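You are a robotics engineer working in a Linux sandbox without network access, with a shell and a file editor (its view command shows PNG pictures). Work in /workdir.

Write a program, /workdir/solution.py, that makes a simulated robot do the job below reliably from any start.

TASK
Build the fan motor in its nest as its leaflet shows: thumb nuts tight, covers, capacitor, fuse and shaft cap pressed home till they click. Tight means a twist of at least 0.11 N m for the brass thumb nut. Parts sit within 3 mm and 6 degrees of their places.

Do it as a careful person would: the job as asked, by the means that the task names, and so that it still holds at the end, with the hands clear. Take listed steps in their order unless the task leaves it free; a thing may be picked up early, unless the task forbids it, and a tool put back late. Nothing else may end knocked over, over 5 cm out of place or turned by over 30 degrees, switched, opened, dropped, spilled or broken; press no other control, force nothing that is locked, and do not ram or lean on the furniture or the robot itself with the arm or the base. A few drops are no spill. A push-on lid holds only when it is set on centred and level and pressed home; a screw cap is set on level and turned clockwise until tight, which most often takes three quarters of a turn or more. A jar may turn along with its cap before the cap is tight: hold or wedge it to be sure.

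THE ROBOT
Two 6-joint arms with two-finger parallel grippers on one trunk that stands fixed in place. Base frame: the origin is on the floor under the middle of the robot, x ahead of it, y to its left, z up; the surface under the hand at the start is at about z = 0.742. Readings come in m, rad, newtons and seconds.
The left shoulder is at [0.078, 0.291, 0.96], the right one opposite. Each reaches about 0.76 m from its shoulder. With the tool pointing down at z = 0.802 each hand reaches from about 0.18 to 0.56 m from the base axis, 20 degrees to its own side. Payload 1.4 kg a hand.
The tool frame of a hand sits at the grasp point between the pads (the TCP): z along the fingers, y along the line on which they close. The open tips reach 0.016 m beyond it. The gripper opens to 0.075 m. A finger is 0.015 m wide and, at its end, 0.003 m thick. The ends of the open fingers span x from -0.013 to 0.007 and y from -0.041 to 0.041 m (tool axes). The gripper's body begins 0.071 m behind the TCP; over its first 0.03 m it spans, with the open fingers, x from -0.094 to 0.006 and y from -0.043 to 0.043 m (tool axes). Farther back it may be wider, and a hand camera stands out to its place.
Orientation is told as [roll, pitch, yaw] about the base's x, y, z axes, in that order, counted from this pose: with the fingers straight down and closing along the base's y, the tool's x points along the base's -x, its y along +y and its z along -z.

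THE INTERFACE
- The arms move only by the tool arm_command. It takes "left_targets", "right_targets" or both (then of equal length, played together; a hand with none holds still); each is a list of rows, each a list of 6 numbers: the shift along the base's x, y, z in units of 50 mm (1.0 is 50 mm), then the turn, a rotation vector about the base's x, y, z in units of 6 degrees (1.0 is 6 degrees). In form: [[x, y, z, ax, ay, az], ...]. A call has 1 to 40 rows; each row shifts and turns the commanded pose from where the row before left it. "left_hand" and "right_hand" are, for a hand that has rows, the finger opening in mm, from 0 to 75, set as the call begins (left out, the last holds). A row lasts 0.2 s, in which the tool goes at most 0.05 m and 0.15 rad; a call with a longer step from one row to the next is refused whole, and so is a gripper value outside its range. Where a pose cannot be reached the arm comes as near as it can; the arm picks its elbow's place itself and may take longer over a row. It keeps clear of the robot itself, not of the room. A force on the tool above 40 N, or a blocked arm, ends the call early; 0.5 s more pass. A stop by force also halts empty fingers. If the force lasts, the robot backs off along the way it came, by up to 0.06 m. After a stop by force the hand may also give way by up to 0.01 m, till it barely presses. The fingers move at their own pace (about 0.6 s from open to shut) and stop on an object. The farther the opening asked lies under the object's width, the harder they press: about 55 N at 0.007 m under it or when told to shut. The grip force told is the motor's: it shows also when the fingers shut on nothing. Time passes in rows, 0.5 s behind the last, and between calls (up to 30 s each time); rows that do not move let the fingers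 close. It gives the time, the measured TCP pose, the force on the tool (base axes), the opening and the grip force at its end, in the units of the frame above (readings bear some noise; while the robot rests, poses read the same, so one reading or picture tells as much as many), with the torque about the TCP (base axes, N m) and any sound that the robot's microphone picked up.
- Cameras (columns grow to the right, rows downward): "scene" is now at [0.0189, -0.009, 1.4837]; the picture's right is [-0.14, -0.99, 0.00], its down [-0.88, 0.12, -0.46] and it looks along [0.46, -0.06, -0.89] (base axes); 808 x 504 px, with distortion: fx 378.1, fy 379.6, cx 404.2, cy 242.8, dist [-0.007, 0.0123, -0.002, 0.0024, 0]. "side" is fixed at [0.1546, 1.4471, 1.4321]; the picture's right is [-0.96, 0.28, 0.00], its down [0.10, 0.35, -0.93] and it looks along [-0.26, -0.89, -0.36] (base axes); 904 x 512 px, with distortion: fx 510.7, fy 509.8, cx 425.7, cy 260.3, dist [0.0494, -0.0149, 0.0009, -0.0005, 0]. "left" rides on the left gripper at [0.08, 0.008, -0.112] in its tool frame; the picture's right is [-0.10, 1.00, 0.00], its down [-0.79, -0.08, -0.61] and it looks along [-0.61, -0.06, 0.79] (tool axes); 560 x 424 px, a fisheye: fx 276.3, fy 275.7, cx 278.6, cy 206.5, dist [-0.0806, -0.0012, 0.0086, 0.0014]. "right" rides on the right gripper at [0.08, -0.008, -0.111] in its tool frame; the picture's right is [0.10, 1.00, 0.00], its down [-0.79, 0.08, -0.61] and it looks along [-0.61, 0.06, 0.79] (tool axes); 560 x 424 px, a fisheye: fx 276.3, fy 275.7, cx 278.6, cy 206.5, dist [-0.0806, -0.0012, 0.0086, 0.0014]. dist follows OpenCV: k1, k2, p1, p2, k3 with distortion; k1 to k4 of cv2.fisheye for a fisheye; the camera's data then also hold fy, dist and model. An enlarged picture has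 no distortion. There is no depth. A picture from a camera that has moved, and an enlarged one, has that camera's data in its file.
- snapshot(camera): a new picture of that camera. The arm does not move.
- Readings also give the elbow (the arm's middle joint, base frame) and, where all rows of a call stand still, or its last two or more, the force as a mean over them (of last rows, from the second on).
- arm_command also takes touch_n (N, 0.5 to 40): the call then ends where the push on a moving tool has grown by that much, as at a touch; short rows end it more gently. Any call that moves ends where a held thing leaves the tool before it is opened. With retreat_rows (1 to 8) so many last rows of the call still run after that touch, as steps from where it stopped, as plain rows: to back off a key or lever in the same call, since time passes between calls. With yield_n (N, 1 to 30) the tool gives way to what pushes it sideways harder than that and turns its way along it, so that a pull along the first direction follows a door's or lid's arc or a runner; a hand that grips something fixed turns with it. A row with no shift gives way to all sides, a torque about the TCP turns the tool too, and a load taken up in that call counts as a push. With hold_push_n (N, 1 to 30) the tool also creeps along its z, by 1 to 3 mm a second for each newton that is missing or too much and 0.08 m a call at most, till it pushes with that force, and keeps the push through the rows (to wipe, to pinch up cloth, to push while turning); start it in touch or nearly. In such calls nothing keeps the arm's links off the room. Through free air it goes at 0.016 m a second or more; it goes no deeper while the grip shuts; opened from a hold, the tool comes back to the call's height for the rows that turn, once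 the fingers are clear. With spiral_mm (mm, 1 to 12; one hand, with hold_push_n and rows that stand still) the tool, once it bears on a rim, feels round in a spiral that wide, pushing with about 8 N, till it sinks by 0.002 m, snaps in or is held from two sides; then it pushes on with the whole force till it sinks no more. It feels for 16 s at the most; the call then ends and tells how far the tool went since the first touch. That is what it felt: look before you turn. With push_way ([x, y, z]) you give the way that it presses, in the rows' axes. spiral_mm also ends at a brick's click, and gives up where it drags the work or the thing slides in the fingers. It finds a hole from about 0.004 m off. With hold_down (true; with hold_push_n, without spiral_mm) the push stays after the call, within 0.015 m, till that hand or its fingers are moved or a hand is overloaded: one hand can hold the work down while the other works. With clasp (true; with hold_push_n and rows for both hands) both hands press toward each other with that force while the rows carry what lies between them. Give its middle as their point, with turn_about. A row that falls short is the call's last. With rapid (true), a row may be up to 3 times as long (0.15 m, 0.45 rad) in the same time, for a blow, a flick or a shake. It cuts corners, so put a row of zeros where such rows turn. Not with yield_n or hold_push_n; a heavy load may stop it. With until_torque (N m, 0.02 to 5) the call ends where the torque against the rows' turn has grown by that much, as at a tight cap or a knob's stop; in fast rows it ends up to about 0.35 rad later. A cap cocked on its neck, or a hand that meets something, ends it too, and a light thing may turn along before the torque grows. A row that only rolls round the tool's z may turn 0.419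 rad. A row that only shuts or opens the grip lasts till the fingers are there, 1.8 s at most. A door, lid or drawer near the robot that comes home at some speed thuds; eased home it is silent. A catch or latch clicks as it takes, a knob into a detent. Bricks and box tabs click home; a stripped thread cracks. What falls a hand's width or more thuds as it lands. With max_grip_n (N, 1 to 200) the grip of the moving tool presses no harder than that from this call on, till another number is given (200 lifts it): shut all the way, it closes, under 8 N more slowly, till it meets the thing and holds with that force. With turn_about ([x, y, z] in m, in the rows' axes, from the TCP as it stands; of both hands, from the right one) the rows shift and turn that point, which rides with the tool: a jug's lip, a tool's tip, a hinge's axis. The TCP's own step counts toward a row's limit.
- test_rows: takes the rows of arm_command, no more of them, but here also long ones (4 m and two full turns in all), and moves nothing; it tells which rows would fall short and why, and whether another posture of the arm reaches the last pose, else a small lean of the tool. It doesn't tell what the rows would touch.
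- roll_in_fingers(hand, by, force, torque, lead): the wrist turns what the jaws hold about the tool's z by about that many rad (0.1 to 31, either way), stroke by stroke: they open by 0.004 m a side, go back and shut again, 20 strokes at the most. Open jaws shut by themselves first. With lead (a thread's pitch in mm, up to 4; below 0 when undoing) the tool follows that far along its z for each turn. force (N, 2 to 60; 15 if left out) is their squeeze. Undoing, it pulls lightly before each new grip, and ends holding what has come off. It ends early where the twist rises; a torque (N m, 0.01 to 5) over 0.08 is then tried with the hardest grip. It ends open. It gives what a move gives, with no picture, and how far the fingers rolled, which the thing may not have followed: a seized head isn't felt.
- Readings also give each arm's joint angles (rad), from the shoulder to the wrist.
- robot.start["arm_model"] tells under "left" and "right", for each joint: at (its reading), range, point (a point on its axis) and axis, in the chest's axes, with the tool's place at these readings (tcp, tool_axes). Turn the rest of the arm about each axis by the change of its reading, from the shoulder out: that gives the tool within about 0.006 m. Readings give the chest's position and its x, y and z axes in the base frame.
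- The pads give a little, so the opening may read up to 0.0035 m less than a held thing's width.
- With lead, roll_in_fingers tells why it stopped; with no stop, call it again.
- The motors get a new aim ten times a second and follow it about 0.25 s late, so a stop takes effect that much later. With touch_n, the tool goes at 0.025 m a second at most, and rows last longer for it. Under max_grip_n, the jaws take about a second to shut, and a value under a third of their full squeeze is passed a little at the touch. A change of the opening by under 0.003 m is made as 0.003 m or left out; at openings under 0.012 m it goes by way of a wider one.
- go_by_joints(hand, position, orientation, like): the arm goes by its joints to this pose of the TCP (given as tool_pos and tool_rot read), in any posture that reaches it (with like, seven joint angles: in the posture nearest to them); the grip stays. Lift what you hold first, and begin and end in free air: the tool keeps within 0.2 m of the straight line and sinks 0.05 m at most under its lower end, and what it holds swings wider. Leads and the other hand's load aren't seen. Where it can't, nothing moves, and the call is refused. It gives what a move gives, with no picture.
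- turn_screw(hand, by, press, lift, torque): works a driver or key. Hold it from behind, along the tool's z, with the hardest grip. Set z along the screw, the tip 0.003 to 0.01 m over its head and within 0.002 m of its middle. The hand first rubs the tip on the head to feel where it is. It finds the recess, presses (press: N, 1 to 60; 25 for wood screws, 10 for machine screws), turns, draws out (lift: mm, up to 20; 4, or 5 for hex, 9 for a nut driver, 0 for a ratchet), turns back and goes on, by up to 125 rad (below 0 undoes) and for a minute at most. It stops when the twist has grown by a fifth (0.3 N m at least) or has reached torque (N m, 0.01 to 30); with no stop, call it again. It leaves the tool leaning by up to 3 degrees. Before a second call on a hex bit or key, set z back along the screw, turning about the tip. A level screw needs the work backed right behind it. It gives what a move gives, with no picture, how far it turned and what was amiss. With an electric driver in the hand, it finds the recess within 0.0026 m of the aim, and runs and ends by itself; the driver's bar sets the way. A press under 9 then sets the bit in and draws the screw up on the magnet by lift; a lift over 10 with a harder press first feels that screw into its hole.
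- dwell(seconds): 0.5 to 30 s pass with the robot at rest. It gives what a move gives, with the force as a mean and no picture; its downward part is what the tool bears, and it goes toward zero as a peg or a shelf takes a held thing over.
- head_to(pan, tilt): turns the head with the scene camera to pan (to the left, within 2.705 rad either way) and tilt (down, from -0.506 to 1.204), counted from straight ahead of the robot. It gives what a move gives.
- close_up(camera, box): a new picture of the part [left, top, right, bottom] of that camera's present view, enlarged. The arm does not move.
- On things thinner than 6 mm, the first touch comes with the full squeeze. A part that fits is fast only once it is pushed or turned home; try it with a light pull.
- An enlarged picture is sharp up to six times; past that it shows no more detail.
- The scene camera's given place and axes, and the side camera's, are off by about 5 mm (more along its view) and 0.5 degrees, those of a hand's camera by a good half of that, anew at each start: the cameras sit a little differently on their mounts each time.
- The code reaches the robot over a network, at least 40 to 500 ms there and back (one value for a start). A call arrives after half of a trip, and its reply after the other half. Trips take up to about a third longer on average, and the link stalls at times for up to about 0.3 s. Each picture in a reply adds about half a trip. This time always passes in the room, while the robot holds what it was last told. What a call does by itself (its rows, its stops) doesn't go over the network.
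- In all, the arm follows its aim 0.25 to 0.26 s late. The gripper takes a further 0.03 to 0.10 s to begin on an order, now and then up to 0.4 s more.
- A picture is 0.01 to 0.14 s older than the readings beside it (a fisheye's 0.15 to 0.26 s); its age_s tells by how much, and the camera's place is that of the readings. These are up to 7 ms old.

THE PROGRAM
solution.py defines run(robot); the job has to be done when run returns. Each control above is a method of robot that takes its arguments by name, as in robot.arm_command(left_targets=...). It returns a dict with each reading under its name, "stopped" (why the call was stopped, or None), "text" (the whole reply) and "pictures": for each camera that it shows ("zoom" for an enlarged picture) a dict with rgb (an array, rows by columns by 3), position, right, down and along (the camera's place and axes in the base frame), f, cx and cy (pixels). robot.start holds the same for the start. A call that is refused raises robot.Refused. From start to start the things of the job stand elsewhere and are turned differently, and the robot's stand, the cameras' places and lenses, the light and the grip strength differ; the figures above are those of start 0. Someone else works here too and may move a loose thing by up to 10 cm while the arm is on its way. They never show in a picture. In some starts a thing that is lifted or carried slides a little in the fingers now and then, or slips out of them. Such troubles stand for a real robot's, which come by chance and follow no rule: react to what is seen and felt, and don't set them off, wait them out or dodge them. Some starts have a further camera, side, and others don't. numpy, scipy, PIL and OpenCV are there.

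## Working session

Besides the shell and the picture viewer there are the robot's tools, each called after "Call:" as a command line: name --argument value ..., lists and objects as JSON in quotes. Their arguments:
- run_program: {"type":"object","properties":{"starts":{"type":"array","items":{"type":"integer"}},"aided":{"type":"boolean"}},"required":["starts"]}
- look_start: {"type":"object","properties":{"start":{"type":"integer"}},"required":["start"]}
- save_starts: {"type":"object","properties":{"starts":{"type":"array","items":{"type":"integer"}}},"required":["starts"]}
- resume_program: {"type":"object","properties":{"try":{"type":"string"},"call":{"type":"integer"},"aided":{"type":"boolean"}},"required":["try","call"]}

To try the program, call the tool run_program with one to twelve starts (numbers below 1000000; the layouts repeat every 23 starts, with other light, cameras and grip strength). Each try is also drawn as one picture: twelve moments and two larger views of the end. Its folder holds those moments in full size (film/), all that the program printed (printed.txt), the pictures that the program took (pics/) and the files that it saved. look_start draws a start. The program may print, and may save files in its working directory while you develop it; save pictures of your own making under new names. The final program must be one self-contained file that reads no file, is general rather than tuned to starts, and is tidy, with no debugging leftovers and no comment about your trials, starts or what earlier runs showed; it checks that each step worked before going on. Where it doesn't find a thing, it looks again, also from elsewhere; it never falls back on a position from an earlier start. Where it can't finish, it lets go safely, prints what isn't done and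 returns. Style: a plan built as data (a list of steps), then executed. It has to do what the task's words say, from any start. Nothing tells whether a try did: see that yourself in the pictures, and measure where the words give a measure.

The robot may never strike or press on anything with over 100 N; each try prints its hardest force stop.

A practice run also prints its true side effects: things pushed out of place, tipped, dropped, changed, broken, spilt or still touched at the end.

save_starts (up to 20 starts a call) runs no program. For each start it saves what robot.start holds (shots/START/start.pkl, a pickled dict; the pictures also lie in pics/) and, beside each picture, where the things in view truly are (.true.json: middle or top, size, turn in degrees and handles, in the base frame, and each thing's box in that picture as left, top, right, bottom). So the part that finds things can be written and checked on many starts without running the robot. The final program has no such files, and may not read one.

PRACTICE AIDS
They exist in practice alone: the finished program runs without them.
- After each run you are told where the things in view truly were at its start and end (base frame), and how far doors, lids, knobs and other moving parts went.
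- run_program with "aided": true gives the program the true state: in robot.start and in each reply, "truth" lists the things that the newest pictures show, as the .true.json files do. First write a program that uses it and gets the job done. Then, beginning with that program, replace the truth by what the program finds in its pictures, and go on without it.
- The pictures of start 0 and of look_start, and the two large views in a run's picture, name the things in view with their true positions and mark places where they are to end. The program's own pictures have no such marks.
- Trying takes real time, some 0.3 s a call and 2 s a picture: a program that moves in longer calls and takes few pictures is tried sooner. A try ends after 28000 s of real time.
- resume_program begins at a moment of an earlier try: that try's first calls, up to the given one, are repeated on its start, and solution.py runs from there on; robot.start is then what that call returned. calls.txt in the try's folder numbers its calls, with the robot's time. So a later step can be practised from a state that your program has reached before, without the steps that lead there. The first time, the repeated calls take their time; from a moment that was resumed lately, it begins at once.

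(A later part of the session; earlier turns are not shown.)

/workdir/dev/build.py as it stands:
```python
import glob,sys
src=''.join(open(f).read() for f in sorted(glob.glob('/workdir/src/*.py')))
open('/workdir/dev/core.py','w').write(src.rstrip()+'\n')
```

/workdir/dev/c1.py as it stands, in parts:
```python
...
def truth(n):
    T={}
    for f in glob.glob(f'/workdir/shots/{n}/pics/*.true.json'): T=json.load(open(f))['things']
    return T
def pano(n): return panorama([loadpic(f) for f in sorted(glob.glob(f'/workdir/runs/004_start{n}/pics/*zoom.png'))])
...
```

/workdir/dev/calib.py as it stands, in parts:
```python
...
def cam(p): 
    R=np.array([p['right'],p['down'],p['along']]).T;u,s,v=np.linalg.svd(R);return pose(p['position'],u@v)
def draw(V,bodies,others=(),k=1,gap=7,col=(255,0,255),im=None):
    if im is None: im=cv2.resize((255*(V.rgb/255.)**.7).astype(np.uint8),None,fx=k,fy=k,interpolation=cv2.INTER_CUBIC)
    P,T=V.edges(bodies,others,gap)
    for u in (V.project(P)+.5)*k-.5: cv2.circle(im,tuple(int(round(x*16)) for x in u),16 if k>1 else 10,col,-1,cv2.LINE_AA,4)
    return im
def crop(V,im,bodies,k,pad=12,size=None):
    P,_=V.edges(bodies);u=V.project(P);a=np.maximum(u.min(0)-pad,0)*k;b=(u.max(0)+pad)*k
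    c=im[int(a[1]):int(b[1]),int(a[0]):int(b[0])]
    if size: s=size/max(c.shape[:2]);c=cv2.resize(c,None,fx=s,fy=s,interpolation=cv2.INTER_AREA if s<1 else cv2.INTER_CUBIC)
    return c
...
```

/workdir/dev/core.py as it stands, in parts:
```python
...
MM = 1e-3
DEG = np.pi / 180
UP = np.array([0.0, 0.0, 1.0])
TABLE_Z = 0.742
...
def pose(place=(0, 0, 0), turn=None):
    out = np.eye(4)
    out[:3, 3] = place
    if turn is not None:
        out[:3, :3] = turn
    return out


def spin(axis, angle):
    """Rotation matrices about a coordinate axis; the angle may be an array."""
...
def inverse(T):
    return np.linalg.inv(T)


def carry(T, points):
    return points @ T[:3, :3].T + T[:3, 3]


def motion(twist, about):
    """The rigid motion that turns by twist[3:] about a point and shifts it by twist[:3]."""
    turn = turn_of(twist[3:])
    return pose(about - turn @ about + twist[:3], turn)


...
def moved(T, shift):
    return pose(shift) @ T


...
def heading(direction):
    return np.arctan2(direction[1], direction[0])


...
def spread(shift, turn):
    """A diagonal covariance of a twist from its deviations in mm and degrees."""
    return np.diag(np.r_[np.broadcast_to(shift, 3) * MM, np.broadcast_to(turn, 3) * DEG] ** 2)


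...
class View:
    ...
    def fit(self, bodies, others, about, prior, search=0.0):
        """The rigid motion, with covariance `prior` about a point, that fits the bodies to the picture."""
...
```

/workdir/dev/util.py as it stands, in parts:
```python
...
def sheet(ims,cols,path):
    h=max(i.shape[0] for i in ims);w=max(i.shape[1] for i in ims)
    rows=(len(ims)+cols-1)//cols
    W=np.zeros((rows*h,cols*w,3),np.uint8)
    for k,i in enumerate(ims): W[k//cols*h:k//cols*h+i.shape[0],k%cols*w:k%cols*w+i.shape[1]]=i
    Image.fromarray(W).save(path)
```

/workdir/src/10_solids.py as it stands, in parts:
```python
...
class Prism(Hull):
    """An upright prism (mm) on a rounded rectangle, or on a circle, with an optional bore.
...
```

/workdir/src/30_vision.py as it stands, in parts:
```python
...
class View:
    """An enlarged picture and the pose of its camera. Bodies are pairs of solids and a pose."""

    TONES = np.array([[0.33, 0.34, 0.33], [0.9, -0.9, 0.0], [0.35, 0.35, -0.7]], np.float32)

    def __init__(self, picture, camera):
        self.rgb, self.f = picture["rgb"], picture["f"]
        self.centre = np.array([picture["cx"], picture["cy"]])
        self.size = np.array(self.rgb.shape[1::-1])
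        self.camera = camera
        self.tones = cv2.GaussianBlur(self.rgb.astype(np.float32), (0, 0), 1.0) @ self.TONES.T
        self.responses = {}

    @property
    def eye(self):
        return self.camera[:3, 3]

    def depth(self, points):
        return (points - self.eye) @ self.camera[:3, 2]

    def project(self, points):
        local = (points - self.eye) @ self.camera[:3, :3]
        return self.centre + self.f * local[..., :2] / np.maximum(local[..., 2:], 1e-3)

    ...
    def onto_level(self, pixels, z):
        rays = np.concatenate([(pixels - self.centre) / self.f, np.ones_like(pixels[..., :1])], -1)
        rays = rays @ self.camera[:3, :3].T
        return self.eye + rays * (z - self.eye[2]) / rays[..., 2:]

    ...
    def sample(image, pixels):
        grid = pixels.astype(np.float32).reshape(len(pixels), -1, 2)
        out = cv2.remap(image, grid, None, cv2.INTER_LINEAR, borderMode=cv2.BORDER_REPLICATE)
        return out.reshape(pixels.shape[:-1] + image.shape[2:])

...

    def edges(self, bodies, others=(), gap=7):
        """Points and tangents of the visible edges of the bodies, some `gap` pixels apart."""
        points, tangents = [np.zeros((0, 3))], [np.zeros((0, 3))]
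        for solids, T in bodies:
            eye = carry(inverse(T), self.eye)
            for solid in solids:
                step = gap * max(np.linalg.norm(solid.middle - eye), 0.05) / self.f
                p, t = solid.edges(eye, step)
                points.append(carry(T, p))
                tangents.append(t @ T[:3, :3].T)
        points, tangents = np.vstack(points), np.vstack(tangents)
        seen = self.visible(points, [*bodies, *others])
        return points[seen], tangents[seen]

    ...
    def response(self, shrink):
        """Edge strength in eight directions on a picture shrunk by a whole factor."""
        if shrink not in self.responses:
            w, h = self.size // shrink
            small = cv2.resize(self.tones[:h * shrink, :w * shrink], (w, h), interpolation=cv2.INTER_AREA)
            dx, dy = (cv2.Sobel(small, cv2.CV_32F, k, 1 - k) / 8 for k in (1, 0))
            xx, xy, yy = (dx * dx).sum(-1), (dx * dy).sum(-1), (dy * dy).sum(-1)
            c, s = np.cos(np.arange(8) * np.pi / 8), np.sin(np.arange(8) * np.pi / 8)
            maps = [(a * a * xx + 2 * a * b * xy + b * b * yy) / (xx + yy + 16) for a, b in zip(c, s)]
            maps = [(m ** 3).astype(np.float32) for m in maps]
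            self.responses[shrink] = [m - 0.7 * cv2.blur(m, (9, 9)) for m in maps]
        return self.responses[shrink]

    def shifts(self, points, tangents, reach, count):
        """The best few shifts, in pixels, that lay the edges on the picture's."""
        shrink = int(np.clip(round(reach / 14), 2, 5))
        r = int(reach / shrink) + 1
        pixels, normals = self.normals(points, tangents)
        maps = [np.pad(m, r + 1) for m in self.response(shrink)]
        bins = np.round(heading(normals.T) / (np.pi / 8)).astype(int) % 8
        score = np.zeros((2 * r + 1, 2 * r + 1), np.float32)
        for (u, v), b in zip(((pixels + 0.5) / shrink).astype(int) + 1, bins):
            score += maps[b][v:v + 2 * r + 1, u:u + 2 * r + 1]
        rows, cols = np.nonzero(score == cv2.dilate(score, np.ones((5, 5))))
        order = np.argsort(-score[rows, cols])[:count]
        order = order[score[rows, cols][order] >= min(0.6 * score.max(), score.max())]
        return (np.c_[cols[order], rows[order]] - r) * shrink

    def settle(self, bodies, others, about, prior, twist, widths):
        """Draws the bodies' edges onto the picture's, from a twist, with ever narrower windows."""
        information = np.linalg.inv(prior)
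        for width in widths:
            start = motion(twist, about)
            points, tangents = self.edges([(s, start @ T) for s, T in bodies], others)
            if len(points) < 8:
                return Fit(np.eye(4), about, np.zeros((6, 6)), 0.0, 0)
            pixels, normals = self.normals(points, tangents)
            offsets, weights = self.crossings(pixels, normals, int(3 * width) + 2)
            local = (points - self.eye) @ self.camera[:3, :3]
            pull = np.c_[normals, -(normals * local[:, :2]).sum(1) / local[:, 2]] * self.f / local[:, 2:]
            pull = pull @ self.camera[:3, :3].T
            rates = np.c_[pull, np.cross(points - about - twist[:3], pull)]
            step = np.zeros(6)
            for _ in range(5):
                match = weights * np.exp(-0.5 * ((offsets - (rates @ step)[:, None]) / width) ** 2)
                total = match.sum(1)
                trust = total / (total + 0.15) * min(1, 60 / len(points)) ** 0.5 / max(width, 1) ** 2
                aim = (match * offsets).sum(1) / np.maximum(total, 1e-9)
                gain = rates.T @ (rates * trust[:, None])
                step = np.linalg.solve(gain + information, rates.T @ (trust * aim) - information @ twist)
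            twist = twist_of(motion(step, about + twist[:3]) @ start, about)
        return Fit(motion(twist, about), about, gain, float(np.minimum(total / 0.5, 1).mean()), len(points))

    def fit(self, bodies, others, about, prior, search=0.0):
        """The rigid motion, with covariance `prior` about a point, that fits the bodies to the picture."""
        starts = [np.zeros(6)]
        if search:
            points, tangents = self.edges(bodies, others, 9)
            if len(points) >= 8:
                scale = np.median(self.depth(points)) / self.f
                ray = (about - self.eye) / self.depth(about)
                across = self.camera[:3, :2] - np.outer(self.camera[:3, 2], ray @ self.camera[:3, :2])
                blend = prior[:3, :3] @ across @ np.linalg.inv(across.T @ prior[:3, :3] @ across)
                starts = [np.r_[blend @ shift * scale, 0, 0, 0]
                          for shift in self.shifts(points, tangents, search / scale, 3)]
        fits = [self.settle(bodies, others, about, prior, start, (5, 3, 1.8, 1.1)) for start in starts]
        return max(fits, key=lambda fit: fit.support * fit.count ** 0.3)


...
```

View /workdir/pics/a.png

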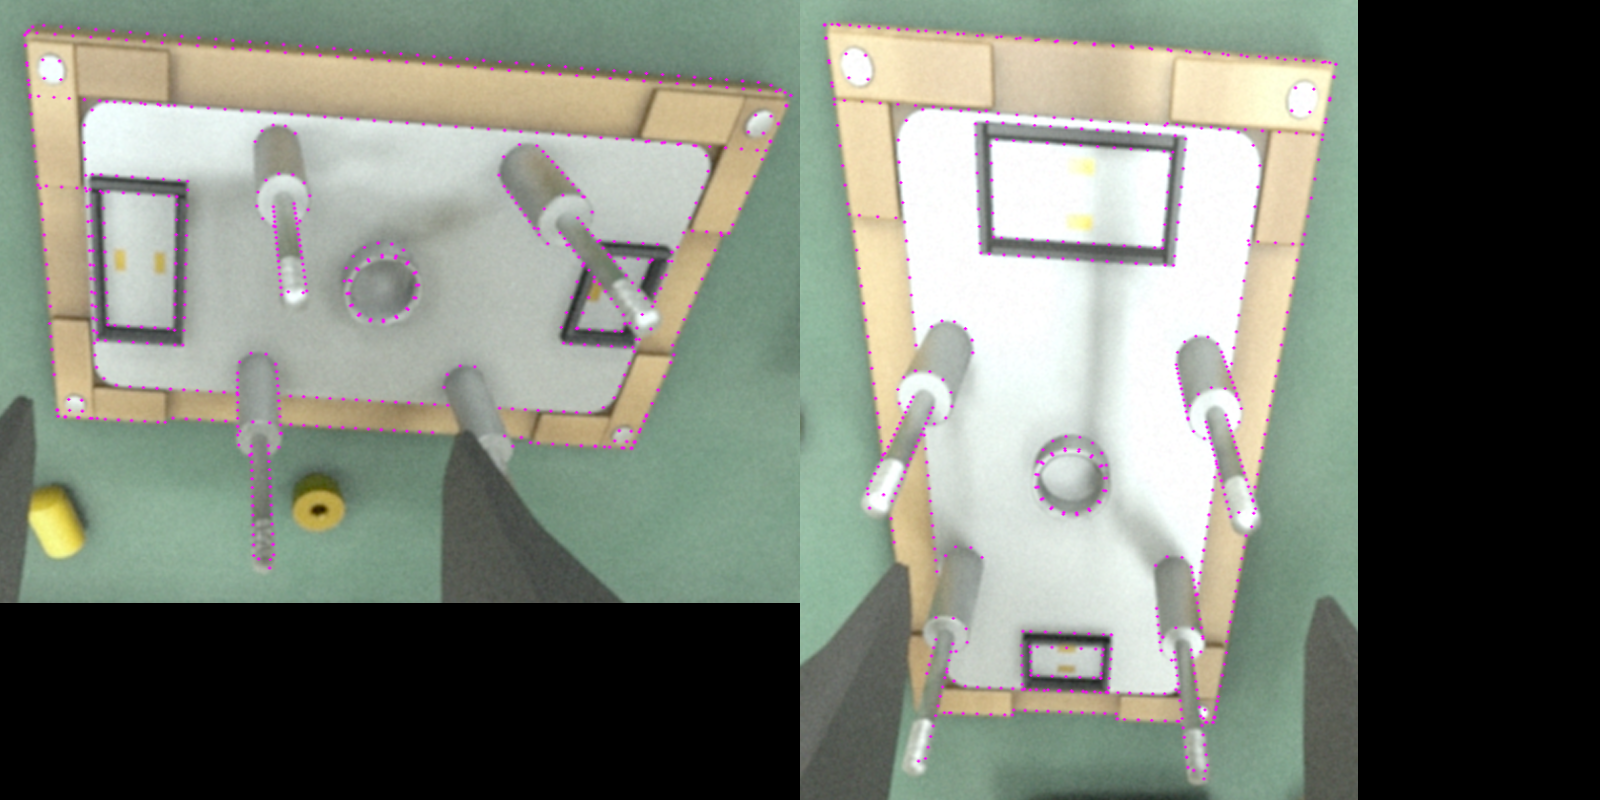

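```bash
cd /workdir && cat > src/20_models.py <<'E'


# ---------------------------------------------------------------- the things of the job

@dataclass(eq=False)
class Kind:
    """A sort of thing. Its z is up when it is built in, from its foot; sizes are in mm."""
    solids: list
    colours: tuple          # dark and bright end of each of its colours, in balanced light
    holds: tuple = ()       # heights on its axis where the pads may take it, the best first
    jaws: tuple = (0, 0)    # its width there along x and y
    turns: int = 0          # how many turns about z leave it the same; 0 if it is round
    reversible: bool = False

    def __post_init__(self):
        self.corners = np.vstack([solid.corners for solid in self.solids])
        self.height = self.corners[:, 2].max()
        self.middle = UP * self.height / 2
        self.radius = np.linalg.norm(self.corners - self.middle, axis=1).max()


def four(x, y):
    return [(x, y), (-x, y), (-x, -y), (x, -y)]


def cover(colour):
    return Kind([Prism(21, (0, 23.6), bore=5, fillet=0.5, shows="tbsT"), Prism(10.7, (23.6, 25), bore=9.1, shows="tT")],
                (colour,), holds=(17, 21), jaws=(42, 42))


POSTS = four(31.5, 31.5)
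GREEN = ((56, 70, 56), (92, 113, 91))
BROWN = ((72, 54, 46), (122, 92, 78))
WOOD = ((105, 68, 34), (190, 138, 84))
STEEL = ((105, 105, 103), (225, 225, 225))
BLACK = ((22, 22, 22), (68, 66, 66))

NEST = Kind([Prism((92.5, 52.6), (0, 9.2), 0.3), Prism((80, 40), (9.2, 12.5), 8, shows="t"),
             Prism(10.1, (12.5, 20.6), bore=8.7, shows="tbso"),
             Prism((12.3, 22.3), (12.5, 17.3), 0.3, bore=(9.7, 19.7), at=(66, 0), shows="tbTBo"),
             Prism((10.3, 14.3), (12.5, 17.3), 0.3, bore=(7.7, 11.7), at=(-66, 0), shows="tbTBo"),
             *(Prism(5.87, (12.5, 49.3), at=at) for at in POSTS),
             *(Prism(2.3, (49.3, 100.5), at=at, fillet=1.2, shows="ts") for at in POSTS),
             *(Prism(2.8, (12.1, 14.8), at=at, shows="t") for at in four(86.2, 46.2)),
             *(Prism((16.8, 6.4), (9.2, 12.1), 0.3, at=at, shows="") for at in four(75.7, 46.2)),
             *(Prism((6.2, 10.7), (9.2, 12.1), 0.3, at=at, shows="") for at in four(86.3, 29.1))],
            (WOOD, STEEL), turns=1)

KINDS = {
    "stator": Kind([Prism(40, (10, 33), 8, bore=23.6, shows="tbsT"),
                    Prism(33.5, (33, 42), bore=25, fillet=4, shows="t"), Prism(33.5, (0, 10), bore=25, shows=""),
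                    *(Prism(2.9, (32.9, 33), at=at, shows="t") for at in POSTS)],
                   (((95, 45, 14), (205, 110, 45)), BLACK), holds=(40.5,), jaws=(67, 67), turns=4),
    "shield": Kind([Prism(40, (17.8, 20.6), 8.2, bore=4.8, shows="tb"), Prism(10.1, (20.6, 29), bore=8.7, shows="tbsT"),
                    *(Prism(5.9, (0, 17.8), at=at, shows="bs") for at in POSTS),
                    *(Prism(2.7, (20.5, 20.6), at=at, shows="t") for at in POSTS),
                    *(Prism(5.1, (20.5, 20.6), at=at, shows="t") for at in ((29, 0), (0, 29), (-29, 0), (0, -29)))],
                   (STEEL,), holds=(29,), jaws=(20.2, 20.2), turns=4),
    "rotor": Kind([Prism(4, (0, 37), shows="bs"), Prism(22.5, (37, 60), fillet=0.5),
                   Prism(4, (60, 135), fillet=0.5, shows="ts")], (STEEL,), holds=(85, 105, 125), jaws=(8, 8)),
    "blue cover": cover(((30, 55, 100), (70, 108, 172))),
    "black cover": cover(BLACK),
    "felt ring": Kind([Prism(18, (0, 16), bore=11.2, fillet=0.3)], (((125, 112, 80), (225, 210, 165)),),
                      holds=(10, 14), jaws=(36, 36), reversible=True),
    "capacitor": Kind([Prism((9, 19), (0, 30), 0.6, fillet=0.6)], (BLACK,), holds=(20,), jaws=(18, 38), turns=2),
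    "fuse": Kind([Prism((7, 11), (0, 24), 0.6, fillet=0.6)], (((140, 135, 125), (235, 232, 220)),),
                 holds=(16,), jaws=(14, 22), turns=2),
    "shaft cap": Kind([Prism(7.2, (0, 21.5), fillet=0.8)], (((150, 110, 12), (230, 185, 50)),),
                      holds=(13,), jaws=(14.4, 14.4)),
    "spacer": Kind([Prism(8, (0, 12), bore=4.6, fillet=0.3, shows="tbsT")], (((75, 14, 12), (170, 45, 38)),),
                   holds=(10,), jaws=(16, 16), reversible=True),
    "nut": Kind([Prism(9, (0, 14), bore=3.2, fillet=0.3, shows="tsT")], (((70, 48, 4), (235, 190, 60)),),
                holds=(10.5,), jaws=(18, 18)),
    "bush": Kind([Prism(8, (0, 20), bore=4.5, fillet=0.5, shows="tbsT")], (((50, 27, 6), (205, 135, 55)),),
                 holds=(16,), jaws=(16, 16), reversible=True),
    "stand": Kind([Prism(33.4, (0, 7.8), fillet=0.5), Prism(26.1, (7.8, 44.8), bore=4.8, fillet=0.5, shows="tsT")],
                  (WOOD,)),
}
E
python dev/build.py; cat > dev/c2.py <<'E'
from c1 import *
NM={'front motor shield':'shield','bronze bush':'bush','red spacer':'spacer','brass thumb nut':'nut','black bearing cover':'black cover','blue bearing cover':'blue cover','black capacitor':'capacitor'}
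def feat(c): c=c+8.;return np.stack([np.log(c[...,0]/c[...,1]),np.log(c[...,2]/c[...,1]),np.log(c.mean(-1))],-1)
if __name__=='__main__':
  S={}
  for n in (0,2,3,4,5,6,7,8,9,10):
    p=pano(n);V=View(p,cam(p));rgb=p['rgb'].astype(float)
    g=(rgb[...,1]>1.12*rgb[...,0])&(rgb[...,1]>1.12*rgb[...,2]);mat=np.median(rgb[g],0);nr=cv2.GaussianBlur(rgb/mat*[77,94,76],(0,0),.8)
    S.setdefault('mat',[]).append(nr[g][::200])
    for t in truth(n):
        k=NM.get(t['name'],t['name']);K=KINDS[k]
        if t['tilt']>5: continue
        T=pose((*t['centre'][:2],.742),spin(2,np.radians(t['yaw'])));f=V.fit([(K.solids,T)],[],T[:3,3],spread((6,6,.1),(.01,.01,1)),.012);T=f.motion@T
        m=np.zeros(rgb.shape[:2],np.uint8)
        for s in K.solids:cv2.fillConvexPoly(m,cv2.convexHull(V.project(carry(T,s.corners)).astype(np.int32)),1)
        m=cv2.erode(m,np.ones((3,3)));S.setdefault(k,[]).append(nr[m>0]);S.setdefault(k+'s',[]).append(f.support)
  for k in S:
    if k[:-1] in S:continue
    c=np.vstack(S[k]);l=c.mean(1);o=np.argsort(l);out=[]
    for q in(.1,.25,.5,.75,.92):
        s=c[o[int((q-.04)*len(o)):int((q+.04)*len(o))]];out.append(tuple(int(x) for x in np.median(s,0)))
    print(k,out,feat(c).std(0)[:2].round(2),np.round(np.percentile(S.get(k+'s',[0]),[0,10,50]),2))
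E
python dev/c2.py
```

```text
mat [(59, 70, 57), (70, 86, 70), (77, 94, 76), (81, 99, 80), (86, 105, 85)] [0.05 0.02] [0. 0. 0.]
stator [(20, 26, 20), (33, 34, 28), (56, 55, 48), (78, 72, 68), (125, 93, 73)] [0.28 0.25] [0.5  0.51 0.69]
rotor [(66, 70, 56), (83, 82, 68), (146, 139, 130), (192, 182, 173), (195, 194, 199)] [0.07 0.08] [0.48 0.57 0.69]
shield [(75, 73, 67), (157, 150, 142), (177, 170, 162), (189, 183, 176), (201, 193, 182)] [0.04 0.04] [0.86 0.86 0.89]
bush [(27, 15, 3), (41, 35, 13), (64, 47, 21), (136, 98, 52), (208, 154, 88)] [0.14 0.18] [0.33 0.9  0.94]
felt ring [(49, 51, 40), (67, 62, 46), (136, 126, 98), (197, 189, 156), (223, 202, 160)] [0.07 0.06] [0.83 0.86 0.91]
spacer [(46, 13, 9), (60, 21, 15), (105, 38, 31), (152, 65, 55), (169, 74, 64)] [0.25 0.06] [0.35 0.92 0.99]
nut [(42, 43, 12), (48, 49, 21), (137, 109, 39), (187, 152, 62), (207, 190, 101)] [0.15 0.26] [0.68 0.88 0.91]
black cover [(16, 18, 14), (32, 33, 29), (66, 63, 61), (76, 72, 70), (83, 79, 76)] [0.07 0.06] [0.81 0.84 0.87]
blue cover [(18, 33, 45), (30, 49, 72), (72, 99, 141), (81, 108, 151), (82, 111, 158)] [0.08 0.07] [0.88 0.89 0.91]
```

```bash
cd /workdir && python - <<'E'
import json,glob
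for n in(4,6,7,11,14,0):
    T=json.load(open(f'shots/{n}/pics/000_scene.true.json'))['things']
    print(n,[ {k:t[k] for k in t if k not in('name','box')} for t in T if t['name'] in('rotor',)])
s=open('src/20_models.py').read()
s=s.replace('''GREEN = ((56, 70, 56), (92, 113, 91))
BROWN = ((72, 54, 46), (122, 92, 78))
WOOD = ((105, 68, 34), (190, 138, 84))
STEEL = ((105, 105, 103), (225, 225, 225))
BLACK = ((22, 22, 22), (68, 66, 66))''','''MAT = (77, 94, 76)
GREEN = ((48, 59, 47), (92, 112, 91))
BROWN = ((66, 48, 40), (128, 94, 78))
WOOD = ((105, 70, 38), (200, 146, 92))
STEEL = ((115, 110, 102), (215, 210, 204))
PAPER = ((160, 152, 132), (240, 232, 210))
BLACK = ((20, 21, 19), (82, 78, 75))''')
s=s.replace("(((95, 45, 14), (205, 110, 45)), BLACK)","(((100, 50, 20), (215, 125, 62)), BLACK)")
s=s.replace("cover(((30, 55, 100), (70, 108, 172)))","cover(((25, 42, 62), (88, 118, 168)))")
s=s.replace("(((125, 112, 80), (225, 210, 165)),)","(((115, 106, 82), (228, 210, 168)),)")
s=s.replace("(((140, 135, 125), (235, 232, 220)),)","(((125, 120, 108), (240, 232, 218)),)")
s=s.replace("(((150, 110, 12), (230, 185, 50)),)","(((130, 100, 25), (235, 190, 75)),)")
s=s.replace("(((75, 14, 12), (170, 45, 38)),)","(((55, 16, 12), (175, 76, 65)),)")
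s=s.replace("(((70, 48, 4), (235, 190, 60)),)","(((52, 43, 12), (235, 200, 95)),)")
s=s.replace("(((50, 27, 6), (205, 135, 55)),)","(((42, 27, 8), (215, 158, 90)),)")
s=s.replace('''        self.radius = np.linalg.norm(self.corners - self.middle, axis=1).max()
''','''        self.radius = np.linalg.norm(self.corners - self.middle, axis=1).max()
        self.bulk = max(self.solids, key=lambda solid: solid.half.prod())

    def resting(self, place, yaw, lying):
        """Its pose on the table with its bulk over a place: standing, or lying with its top toward `yaw`."""
        turn = spin(2, yaw) @ spin(1, np.pi / 2 * lying)
        height = self.bulk.half[0] if lying else self.bulk.middle[2]
        return pose(np.r_[place[:2], TABLE_Z + height] - turn @ self.bulk.middle, turn)
''')
s=s.replace("    reversible: bool = False\n","    reversible: bool = False\n    stands: bool = True     # whether it is likely to be found standing\n    lies: bool = False\n")
s=s.replace("holds=(85, 105, 125), jaws=(8, 8))","holds=(85, 105, 125), jaws=(8, 8), lies=True)")
s=s.replace("jaws=(18, 38), turns=2)","jaws=(18, 38), turns=2,\n                      stands=False, lies=True)").replace("jaws=(14, 22), turns=2)","jaws=(14, 22), turns=2, stands=False, lies=True)").replace("jaws=(14.4, 14.4))","jaws=(14.4, 14.4), stands=False, lies=True)")
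open('src/20_models.py','w').write(s)

s=open('src/30_vision.py').read()
s=s.replace("self.responses[shrink] = [m - 0.7 * cv2.blur(m, (9, 9)) for m in maps]","self.responses[shrink] = [np.pad(m - 0.7 * cv2.blur(m, (9, 9)), self.RIM) for m in maps]")
a=s.index("    def shifts");b=s.index("    def settle")
s=s[:a]+'''    def shifts(self, bodies, others, about, prior, reach, count=3):
        """The best few twists, pure shifts within reach, that lay the edges on the picture's; with scores."""
        points, tangents = self.edges(bodies, others, 8)
        if len(points) < 8:
            return [(0.0, np.zeros(6))]
        scale = np.median(self.depth(points)) / self.f
        shrink = int(np.clip(round(reach / scale / 16), 1, 5))
        r = min(int(reach / scale / shrink) + 1, self.RIM - 1)
        pixels, normals = self.normals(points, tangents)
        maps = self.response(shrink)
        bins = np.round(heading(normals.T) / (np.pi / 8)).astype(int) % 8
        score = np.zeros((2 * r + 1, 2 * r + 1), np.float32)
        for (u, v), b in zip(((pixels + 0.5) / shrink).astype(int) + self.RIM - r, bins):
            score += maps[b][v:v + 2 * r + 1, u:u + 2 * r + 1]
        rows, cols = np.nonzero(score == cv2.dilate(score, np.ones((5, 5))))
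        order = np.argsort(-score[rows, cols])[:count]
        ray = (about - self.eye) / self.depth(about)
        across = self.camera[:3, :2] - np.outer(self.camera[:3, 2], ray @ self.camera[:3, :2])
        blend = prior[:3, :3] @ across @ np.linalg.inv(across.T @ prior[:3, :3] @ across) * scale * shrink
        return [(score[v, u] / len(points) ** 0.7, np.r_[blend @ [u - r, v - r], 0, 0, 0])
                for v, u in zip(rows[order], cols[order]) if score[v, u] >= min(0.6 * score.max(), score.max())]

'''+s[b:]
a=s.index("        starts = [np.zeros(6)]\n");b=s.index("        fits = [self.settle")
s=s[:a]+"        starts = [start for _, start in self.shifts(bodies, others, about, prior, search)] if search else [np.zeros(6)]\n"+s[b:]
s=s.replace("np.float32)\n\n    def __init__(self, picture","np.float32)\n    RIM = 48\n\n    def __init__(self, picture")
s=s.replace("    def edges(self, bodies, others=(), gap=7):",'''    def silhouette(self, bodies):
        mask = np.zeros(self.rgb.shape[:2], np.uint8)
        for solids, T in bodies:
            for solid in solids:
                corners = carry(T, solid.corners)
                corners = corners[self.depth(corners) > 0.01]
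                if len(corners) > 2:
                    cv2.fillConvexPoly(mask, cv2.convexHull(self.project(corners).round().astype(np.int32)), 1)
        return mask

    def edges(self, bodies, others=(), gap=7):''')
open('src/30_vision.py','w').write(s)
E
cat > src/35_survey.py <<'E'


# ---------------------------------------------------------------- finding things

def stitch(pictures):
    """One picture from enlarged parts of the same view."""
    f = pictures[0]["f"]
    centres = [np.array([p["cx"], p["cy"]]) * f / p["f"] for p in pictures]
    centre = np.max(centres, 0)
    size = np.max([centre - c + np.array(p["rgb"].shape[1::-1]) * f / p["f"] for p, c in zip(pictures, centres)], 0)
    rgb = np.zeros((int(size[1]) - 1, int(size[0]) - 1, 3), np.uint8)
    for p, c in zip(pictures, centres):
        cv2.warpAffine(p["rgb"], np.c_[np.eye(2) * f / p["f"], centre - c], rgb.shape[1::-1], rgb,
                       cv2.INTER_LINEAR, cv2.BORDER_TRANSPARENT)
    return dict(pictures[0], rgb=rgb, cx=centre[0], cy=centre[1])


def white_balance(rgb):
    """The gains that give the green work mat its plain colour."""
    pixels = rgb[::3, ::3].reshape(-1, 3).astype(np.float32)
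    green = pixels[(pixels[:, 1] > 1.1 * pixels[:, 0]) & (pixels[:, 1] > 1.1 * pixels[:, 2]) & (pixels[:, 1] > 40)]
    return np.float32(MAT) / np.median(green, 0) if len(green) > 200 else np.ones(3, np.float32)


def shades(rgb):
    """Two measures of hue and a weak one of brightness."""
    log = np.log(np.float32(rgb) + 8)
    return np.stack([log[..., 0] - log[..., 1], log[..., 2] - log[..., 1], log[..., 1] * 0.5], -1)


def likeness(shade, *colours):
    """How well, from 0 to 1, each shade lies in the range of one of the colours."""
    best = 0
    for colour in colours:
        dark, bright = shades(colour)
        along = np.clip((shade[..., 2:] - dark[2]) / (bright[2] - dark[2]), 0, 1)
        width = 0.06 + 0.1 * np.linalg.norm(dark[:2])
        best = np.maximum(best, np.exp(-0.5 * ((shade - dark - along * (bright - dark)) ** 2).sum(-1) / width ** 2))
    return best


@dataclass(eq=False)
class Sighting:
    kind: Kind
    pose: np.ndarray
    score: float

    @property
    def middle(self):
        return carry(self.pose, self.kind.bulk.middle)


class Survey:
    """A view laid out flat on the table, and the search for things in it."""

    CELL = 2 * MM

    def __init__(self, view, gains):
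        self.view = view
        self.shade = shades(cv2.GaussianBlur(view.rgb, (0, 0), 0.8) * gains)
        x, y = np.meshgrid(np.arange(0.1, 0.95, self.CELL), np.arange(-0.8, 0.8, self.CELL), indexing="ij")
        self.cells = np.stack([x, y, np.full_like(x, TABLE_Z)], -1)
        self.pixels = view.project(self.cells)
        self.seen = view.holds(self.pixels, 2) & (view.depth(self.cells) > 0.02)
        self.flat = self.flatten(self.shade)
        self.mat = likeness(self.flat, GREEN, BROWN) * self.seen

    def flatten(self, image):
        return self.view.sample(image, self.pixels)

    def blur(self, image, width):
        return cv2.GaussianBlur(np.float32(image), (0, 0), width / self.CELL)

    def blobs(self, kind, area, count):
        """The pixels where the kind's colours gather most, within an area of the flat map."""
        radius = kind.bulk.half.mean()
        masks = [likeness(self.flat, colour) * area for colour in kind.colours]
        score = np.prod([self.blur(m, radius / 1.4) for m in masks], 0) ** (1 / len(masks))
        score -= 0.8 * self.blur(np.max(masks, 0), radius * 1.6) / len(masks) ** 2
        size = 2 * int(radius / self.CELL) + 1
        rows, cols = np.nonzero((score == cv2.dilate(score, np.ones((size, size)))) & (score > 0.035))
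        order = np.argsort(-score[rows, cols])[:count]
        return self.pixels[rows[order], cols[order]]

    def plausible(self, kind, T, others):
        """How much the picture has the kind's colours inside its outline, and the mat round it."""
        inside, covered = self.view.silhouette([(kind.solids, T)]), self.view.silhouette(others)
        u, v, w, h = cv2.boundingRect(inside)
        box = np.s_[max(v - 12, 0):v + h + 12, max(u - 12, 0):u + w + 12]
        shade, inside, free = self.shade[box], inside[box], covered[box] == 0
        rim = (cv2.dilate(inside, np.ones((15, 15))) > cv2.dilate(inside, np.ones((5, 5)))) & free
        inside = (inside > 0) & free
        if inside.sum() < 30 or rim.sum() < 30:
            return 0.0
        own, mat = likeness(shade, *kind.colours), likeness(shade, GREEN, BROWN)
        return min(1, own[inside].mean() / 0.55) * min(1, mat[rim].mean() / 0.35) * (1 - 0.6 * own[rim].mean())

    def examine(self, kind, pixel, others, attitudes):
        """The best fit of the kind near a pixel, standing or lying and at any turn."""
        view, guesses = self.view, []
        for lying in attitudes:
            level = carry(kind.resting((0, 0), 0, lying), kind.bulk.middle)[2]
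            place = view.onto_level(pixel, level)
            prior = spread((10, 10, 0.3), (0.2, 0.2, 8))
            if lying and kind.height > 0.1:
                prior = spread((10, 10, 2), 9)
            period = 2 * np.pi / (max(kind.turns, 1) if not lying else 1 if len(kind.solids) > 1 else 2)
            step = np.clip(0.005 / kind.radius, 5 * DEG, 15 * DEG)
            yaws = np.arange(0, period, step) if lying or kind.turns else [0.0]
            tries = []
            for yaw in yaws:
                T = kind.resting(place, yaw, lying)
                score, twist = view.shifts([(kind.solids, T)], others, place, prior, 0.006 + kind.bulk.half[1] * 0.4, 1)[0]
                tries.append((score, moved(T, twist[:3]), prior))
            guesses += sorted(tries, key=lambda one: -one[0])[:3]
        sightings = []
        for _, T, prior in guesses:
            fit = view.fit([(kind.solids, T)], others, carry(T, kind.bulk.middle), prior)
            T = fit.motion @ T
            sightings.append(Sighting(kind, T, fit.support ** 2 * self.plausible(kind, T, others)))
        return max(sightings, key=lambda one: one.score)

    def find(self, wanted, others, area, toppled=False):
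        """Sightings for a list of kinds, the surest first; no two take up the same room."""
        area = area & self.seen & (self.flatten(self.view.silhouette(others)) == 0)
        sightings = []
        for kind in dict.fromkeys(wanted):
            attitudes = [lying for lying in (0, 1) if toppled or (kind.lies if lying else kind.stands)]
            sightings += [self.examine(kind, pixel, others, attitudes)
                          for pixel in self.blobs(kind, area, wanted.count(kind) + 4)]
        found, wanted = [], list(wanted)
        for one in sorted(sightings, key=lambda one: -one.score):
            apart = all(np.linalg.norm((one.middle - other.middle)[:2]) > 0.9 * max(one.kind.bulk.half[0], other.kind.bulk.half[0])
                        for other in found)
            if one.score > 0.15 and one.kind in wanted and apart:
                found.append(one)
                wanted.remove(one.kind)
        self.rest = [one for one in sightings if one not in found]
        return found
E
python dev/build.py; cat > dev/c3.py <<'E'
from c2 import *
import time
NAME={v:k for k,v in KINDS.items()}
W=[KINDS[k] for k,c in {'stator':1,'shield':1,'rotor':1,'blue cover':1,'black cover':1,'felt ring':2,'capacitor':1,'fuse':1,'shaft cap':1,'spacer':2,'nut':4,'bush':2,'stand':1}.items() for _ in range(c)]
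ims=[]
for n in map(int,sys.argv[1:]):
    t0=time.time();p=pano(n);V=View(p,cam(p));S=Survey(V,white_balance(p['rgb']))
    f=S.find([NEST],[],np.ones(S.seen.shape,bool));N=f[0].pose;t1=time.time()
    print(n,'nest',N[:2,3],np.degrees(heading(N[:3,0])).round(1),round(f[0].score,2),[round(r.score,2) for r in S.rest])
    loc=carry(inverse(N),S.cells);area=(np.abs(loc[...,0])<.4)&(np.abs(loc[...,1])<.32)
    F=S.find(W,[(NEST.solids,N)],area);TR=truth(n);out=[]
    for k,K in KINDS.items():
        g=[x for x in F if x.kind is K];s=''
        for x in g:
            c=carry(x.pose,K.middle);d=[np.linalg.norm(c[:2]-t['centre'][:2]) for t in TR if NM.get(t['name'],t['name'])==k]
            s+=' %.2f'%x.score+('!!%.0f'%(min(d)*1e3) if d and min(d)>.02 else '')
        r=[x.score for x in S.rest if x.kind is K and all(np.linalg.norm(x.middle-y.middle)>.008 for y in g)]
        out.append(f"{k[:7]}{s}{' MISS'*(W.count(K)-len(g))} ({max(r+[0]):.2f})")
    print('  ',', '.join(out),'| %.1f %.1f s'%(t1-t0,time.time()-t1))
    B=[(NEST.solids,N)]+[(x.kind.solids,x.pose) for x in F];ims.append(crop(V,draw(V,B,(),1,gap=4),B,1,size=800))
sheet(ims[:2],2,'/workdir/pics/a.png')
E
python dev/c3.py 0 2 3 4 5 6 7 8 9 10
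```

```text
4 [{'centre': [0.334, -0.63, 0.765], 'size': [0.045, 0.045, 0.135], 'yaw': 152.0, 'tilt': 90, 'foot_top_z': [0.738, 0.791]}]
6 [{'centre': [0.648, 0.073, 0.764], 'size': [0.045, 0.045, 0.135], 'yaw': -134.0, 'tilt': 90, 'foot_top_z': [0.738, 0.791]}]
7 [{'centre': [0.674, 0.143, 0.764], 'size': [0.045, 0.045, 0.135], 'yaw': 30.0, 'tilt': 90, 'foot_top_z': [0.738, 0.791]}]
11 [{'centre': [0.53, -0.242, 0.764], 'size': [0.045, 0.045, 0.135], 'yaw': 166.0, 'tilt': 90, 'foot_top_z': [0.733, 0.795]}]
14 [{'centre': [0.749, -0.013, 0.764], 'size': [0.045, 0.045, 0.135], 'yaw': 177.0, 'tilt': 90, 'foot_top_z': [0.733, 0.795]}]
0 [{'centre': [0.228, -0.089, 0.809], 'size': [0.045, 0.045, 0.135], 'yaw': 179.0, 'tilt': 0, 'foot_top_z': [0.742, 0.877]}]
0 nest [0.4469 0.0175] -89.8 0.73 [np.float32(0.03), np.float32(0.02), np.float32(0.01)]
   stator 0.47 (0.00), shield 0.89 (0.03), rotor MISS (0.12), blue co 0.84 (0.00), black c 0.72 (0.00), felt ri MISS MISS (0.01), capacit 0.55 (0.06), fuse 0.17 (0.12), shaft c 0.59 (0.12), spacer 1.00 0.99 (0.00), nut 0.55 0.53 0.46 MISS (0.05), bush 0.82 0.76 (0.01), stand 0.83 (0.01) | 4.4 4.7 s
2 nest [ 0.5166 -0.0394] -45.1 0.72 [np.float32(0.02), np.float32(0.01), np.float32(0.0)]
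   stator 0.31 (0.00), shield 0.85 (0.05), rotor 0.33 (0.07), blue co 0.80 (0.00), black c 0.73 (0.03), felt ri 0.79 0.72 (0.02), capacit 0.52 (0.05), fuse 0.40 (0.16), shaft c MISS (0.14), spacer 0.89 0.87 (0.00), nut 0.61 0.59 0.56 0.51 (0.17), bush 0.69 0.63 (0.05), stand 0.75 (0.01) | 4.5 4.8 s
3 nest [ 0.4927 -0.0401] -90.2 0.74 [np.float32(0.03), np.float32(0.01), np.float32(0.0)]
   stator 0.34 (0.00), shield 0.82 (0.10), rotor 0.49 (0.07), blue co 0.81 (0.00), black c 0.79 (0.06), felt ri MISS MISS (0.03), capacit 0.69 (0.05), fuse 0.33 (0.11), shaft c 0.63 (0.13), spacer 0.93 0.88 (0.00), nut 0.69 0.65 0.59 0.58 (0.09), bush 0.64 0.60 (0.03), stand 0.74 (0.02) | 4.4 4.7 s
4 nest [ 0.4905 -0.2797] -90.0 0.7 [np.float32(0.02), np.float32(0.01), np.float32(0.01)]
   stator 0.45 (0.00), shield 0.85 (0.11), rotor 0.23!!601 (0.07), blue co 0.84 (0.00), black c 0.75 (0.07), felt ri 0.59 MISS (0.04), capacit 0.69 (0.12), fuse 0.34 (0.10), shaft c 0.70 (0.19), spacer 0.97 0.88 (0.00), nut 0.82 0.72 0.68 0.52 (0.02), bush 0.50 0.48 (0.04), stand 0.67 (0.01) | 4.5 4.5 s
5 nest [ 0.3943 -0.286 ] -89.7 0.72 [np.float32(0.02)]
   stator 0.43 (0.00), shield 0.77 (0.08), rotor 0.44 (0.18), blue co 0.82 (0.00), black c 0.83 (0.07), felt ri 0.89 0.86 (0.03), capacit 0.74 (0.20), fuse 0.41 (0.36), shaft c 0.78 (0.16), spacer 1.00 MISS (0.07), nut 0.80 0.65 0.60 MISS (0.05), bush 0.76 MISS (0.03), stand 0.52 (0.01) | 2.5 4.7 s
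6 nest [0.4504 0.1175] -45.3 0.44 [np.float32(0.02), np.float32(0.02), np.float32(0.01), np.float32(0.0)]
   stator 0.25 (0.00), shield 0.77 (0.07), rotor 0.22 (0.12), blue co 0.77 (0.00), black c 0.74 (0.07), felt ri 0.92 MISS (0.04), capacit 0.69 (0.08), fuse 0.68 (0.29), shaft c 0.66 (0.11), spacer 0.98 0.94 (0.00), nut 0.71 0.68 0.53 0.44 (0.06), bush 1.00 0.95 (0.03), stand 0.92 (0.00) | 5.9 4.8 s
7 nest [0.5525 0.0753] -45.1 0.75 [np.float32(0.02), np.float32(0.02), np.float32(0.01)]
   stator 0.33 (0.00), shield 0.76 (0.04), rotor 0.31!!241 (0.14), blue co 0.84 (0.00), black c 0.83 (0.08), felt ri 0.81 0.73 (0.00), capacit 0.46 (0.06), fuse 0.31 (0.11), shaft c 0.53 (0.18), spacer 1.00 0.93 (0.00), nut 0.66 0.63 0.24 MISS (0.24), bush 0.65 0.60 (0.02), stand 0.89 (0.01) | 4.5 4.7 s
8 nest [ 0.5458 -0.0809] -90.0 0.76 [np.float32(0.06), np.float32(0.01), np.float32(0.0)]
   stator 0.29 (0.00), shield 0.78 (0.06), rotor 0.44 (0.16), blue co 0.82 (0.00), black c 0.72 (0.16), felt ri MISS MISS (0.01), capacit 0.62 (0.08), fuse 0.51 (0.31), shaft c 0.81 (0.11), spacer 1.00 0.97 (0.00), nut 0.84 0.66 0.57 0.57 (0.06), bush 0.73 0.73 (0.01), stand 0.32 (0.02) | 4.5 4.7 s
9 nest [0.4741 0.0665] -44.7 0.49 [np.float32(0.01), np.float32(0.01), np.float32(0.01)]
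   stator 0.19 (0.00), shield 0.76 (0.09), rotor 0.19!!56 (0.18), blue co 0.77 (0.00), black c 0.64 (0.07), felt ri 0.77 0.74 (0.01), capacit 0.54 (0.07), fuse 0.39 (0.32), shaft c 0.48 (0.25), spacer 0.93 0.92 (0.00), nut 0.61 0.48 0.45 0.40 (0.04), bush 0.88 0.84 (0.03), stand 0.75 (0.00) | 4.5 4.7 s
10 nest [ 0.508  -0.0301] -45.6 0.66 [np.float32(0.07), np.float32(0.01), np.float32(0.0), np.float32(0.02)]
   stator 0.33 (0.00), shield 0.77 (0.05), rotor 0.35 (0.10), blue co 0.82 (0.00), black c 0.79 (0.00), felt ri 0.66 MISS (0.01), capacit MISS (0.11), fuse 0.63 (0.25), shaft c 0.60 (0.17), spacer 1.00 0.94 (0.00), nut 0.62 0.55 0.54 0.46 (0.00), bush 0.94 0.93 (0.04), stand 0.82 (0.00) | 5.5 4.8 s
```

```bash
cd /workdir && python - <<'E'
s=open('src/35_survey.py').read()
s=s.replace("0.006 + kind.bulk.half[1] * 0.4, 1)[0]","reach, 1)[0]")
s=s.replace("        view, guesses = self.view, []\n","        view, guesses, reach = self.view, [], 0.007 + 0.6 * kind.bulk.half.min()\n")
s=s.replace("score = np.prod([self.blur(m, radius / 1.4) for m in masks], 0) ** (1 / len(masks))\n        score -= 0.8 * self.blur(np.max(masks, 0), radius * 1.6) / len(masks) ** 2",
"score = np.prod([self.blur(m, radius * 0.9) for m in masks], 0) ** (1 / len(masks))\n        score -= 0.8 * self.blur(np.max(masks, 0), radius * 2) / len(masks) ** 2")
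s=s.replace("(score > 0.035)","(score > 0.02)")
s=s.replace("""        return cv2.GaussianBlur(np.float32(image), (0, 0), width / self.CELL)""","""        size = (2 * round(width / self.CELL) + 1,) * 2
        return cv2.blur(cv2.blur(cv2.blur(np.float32(image), size), size), size).clip(0)""")
s=s.replace("        return min(1, own[inside]","        self.dbg=(own[inside].mean(),mat[rim].mean(),own[rim].mean(),np.percentile(cv2.GaussianBlur(self.view.rgb[box],(0,0),.8)[inside]*self.gains,[20,50,85],axis=0).astype(int).tolist())\n        return min(1, own[inside]").replace("self.view = view\n","self.view = view;self.gains=gains\n")
open('src/35_survey.py','w').write(s)
E
python dev/build.py; cat > dev/c4.py <<'E'
from c2 import *
ims=[]
for n in (0,2,4,6,7,9,10):
    p=pano(n);V=View(p,cam(p));S=Survey(V,white_balance(p['rgb']))
    L=[(NM.get(t['name'],t['name']),np.array(t['centre'])) for t in truth(n)]
    for k in('rotor','stator','capacitor','fuse','shaft cap'):
        K=KINDS[k];c=[c for m,c in L if m==k];att=[l for l in(0,1) if (K.lies if l else K.stands)]
        if k in('fuse','shaft cap'):x=max([S.examine(K,u,[],att) for u in S.blobs(K,(S.blur(S.mat,.03)>.4)&S.seen,8)],key=lambda x:x.score)
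        else:x=S.examine(K,V.project(c[0]-[0,0,.015 if c[0][2]>.8 else 0]),[],att)
        pl=S.plausible(K,x.pose,[]);print(n,k,'sup %.2f'%np.sqrt(x.score/max(pl,1e-6)),np.round(S.dbg[:3],2),S.dbg[3] if k in('fuse','shaft cap') else '')
        B=[(K.solids,x.pose)];ims.append(crop(V,draw(V,B,(),3,gap=4),B,3,size=170))
sheet(ims,10,'/workdir/pics/a.png')
E
python dev/c4.py
```

```text
0 rotor sup 0.75 [0.54 0.76 0.  ] 
0 stator sup 0.79 [0.42 0.93 0.  ] 
0 capacitor sup 0.75 [0.65 0.89 0.01] 
0 fuse sup 0.80 [0.4  0.58 0.  ] [[112, 100, 85], [178, 172, 173], [195, 192, 198]]
0 shaft cap sup 0.77 [0.57 0.87 0.  ] [[130, 108, 28], [180, 153, 54], [196, 179, 73]]
2 rotor sup 0.62 [0.48 0.82 0.  ] 
2 stator sup 0.66 [0.39 0.83 0.  ] 
2 capacitor sup 0.83 [0.42 0.94 0.  ] 
2 fuse sup 0.63 [0.66 0.91 0.  ] [[87, 85, 72], [207, 198, 189], [241, 231, 223]]
2 shaft cap sup 0.60 [0.28 0.71 0.  ] [[108, 82, 15], [190, 150, 43], [237, 193, 55]]
4 rotor sup 0.44 [0.3  0.24 0.26] 
4 stator sup 0.79 [0.39 0.87 0.  ] 
4 capacitor sup 0.84 [0.53 0.96 0.  ] 
4 fuse sup 0.66 [0.73 0.34 0.37] [[111, 101, 82], [147, 140, 127], [162, 155, 141]]
4 shaft cap sup 0.83 [0.56 0.92 0.  ] [[98, 85, 22], [163, 137, 52], [198, 172, 67]]
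6 rotor sup 0.53 [0.41 0.7  0.01] 
6 stator sup 0.56 [0.44 0.73 0.01] 
6 capacitor sup 0.83 [0.58 0.92 0.  ] 
6 fuse sup 0.83 [0.76 0.75 0.  ] [[103, 99, 86], [204, 198, 187], [239, 233, 220]]
6 shaft cap sup 0.81 [0.61 0.85 0.  ] [[122, 97, 27], [191, 152, 43], [228, 185, 68]]
7 rotor sup 0.66 [0.43 0.78 0.  ] 
7 stator sup 0.73 [0.34 0.84 0.01] 
7 capacitor sup 0.77 [0.43 0.79 0.  ] 
7 fuse sup 0.67 [0.69 0.31 0.35] [[120, 106, 86], [155, 145, 133], [176, 165, 152]]
7 shaft cap sup 0.76 [0.53 0.48 0.05] [[74, 60, 18], [158, 127, 39], [199, 167, 62]]
9 rotor sup 0.48 [0.45 0.65 0.02] 
9 stator sup 0.52 [0.39 0.92 0.  ] 
9 capacitor sup 0.77 [0.51 0.66 0.  ] 
9 fuse sup 0.63 [0.62 0.78 0.  ] [[79, 83, 69], [191, 179, 165], [248, 235, 220]]
9 shaft cap sup 0.77 [0.45 0.78 0.  ] [[117, 95, 30], [191, 152, 39], [231, 185, 60]]
10 rotor sup 0.60 [0.51 0.91 0.01] 
10 stator sup 0.72 [0.34 0.85 0.  ] 
10 capacitor sup 0.78 [0.44 0.93 0.  ] 
10 fuse sup 0.79 [0.7  0.94 0.  ] [[78, 78, 65], [200, 188, 177], [230, 216, 203]]
10 shaft cap sup 0.77 [0.6  0.59 0.  ] [[125, 96, 23], [179, 141, 44], [231, 192, 72]]
```

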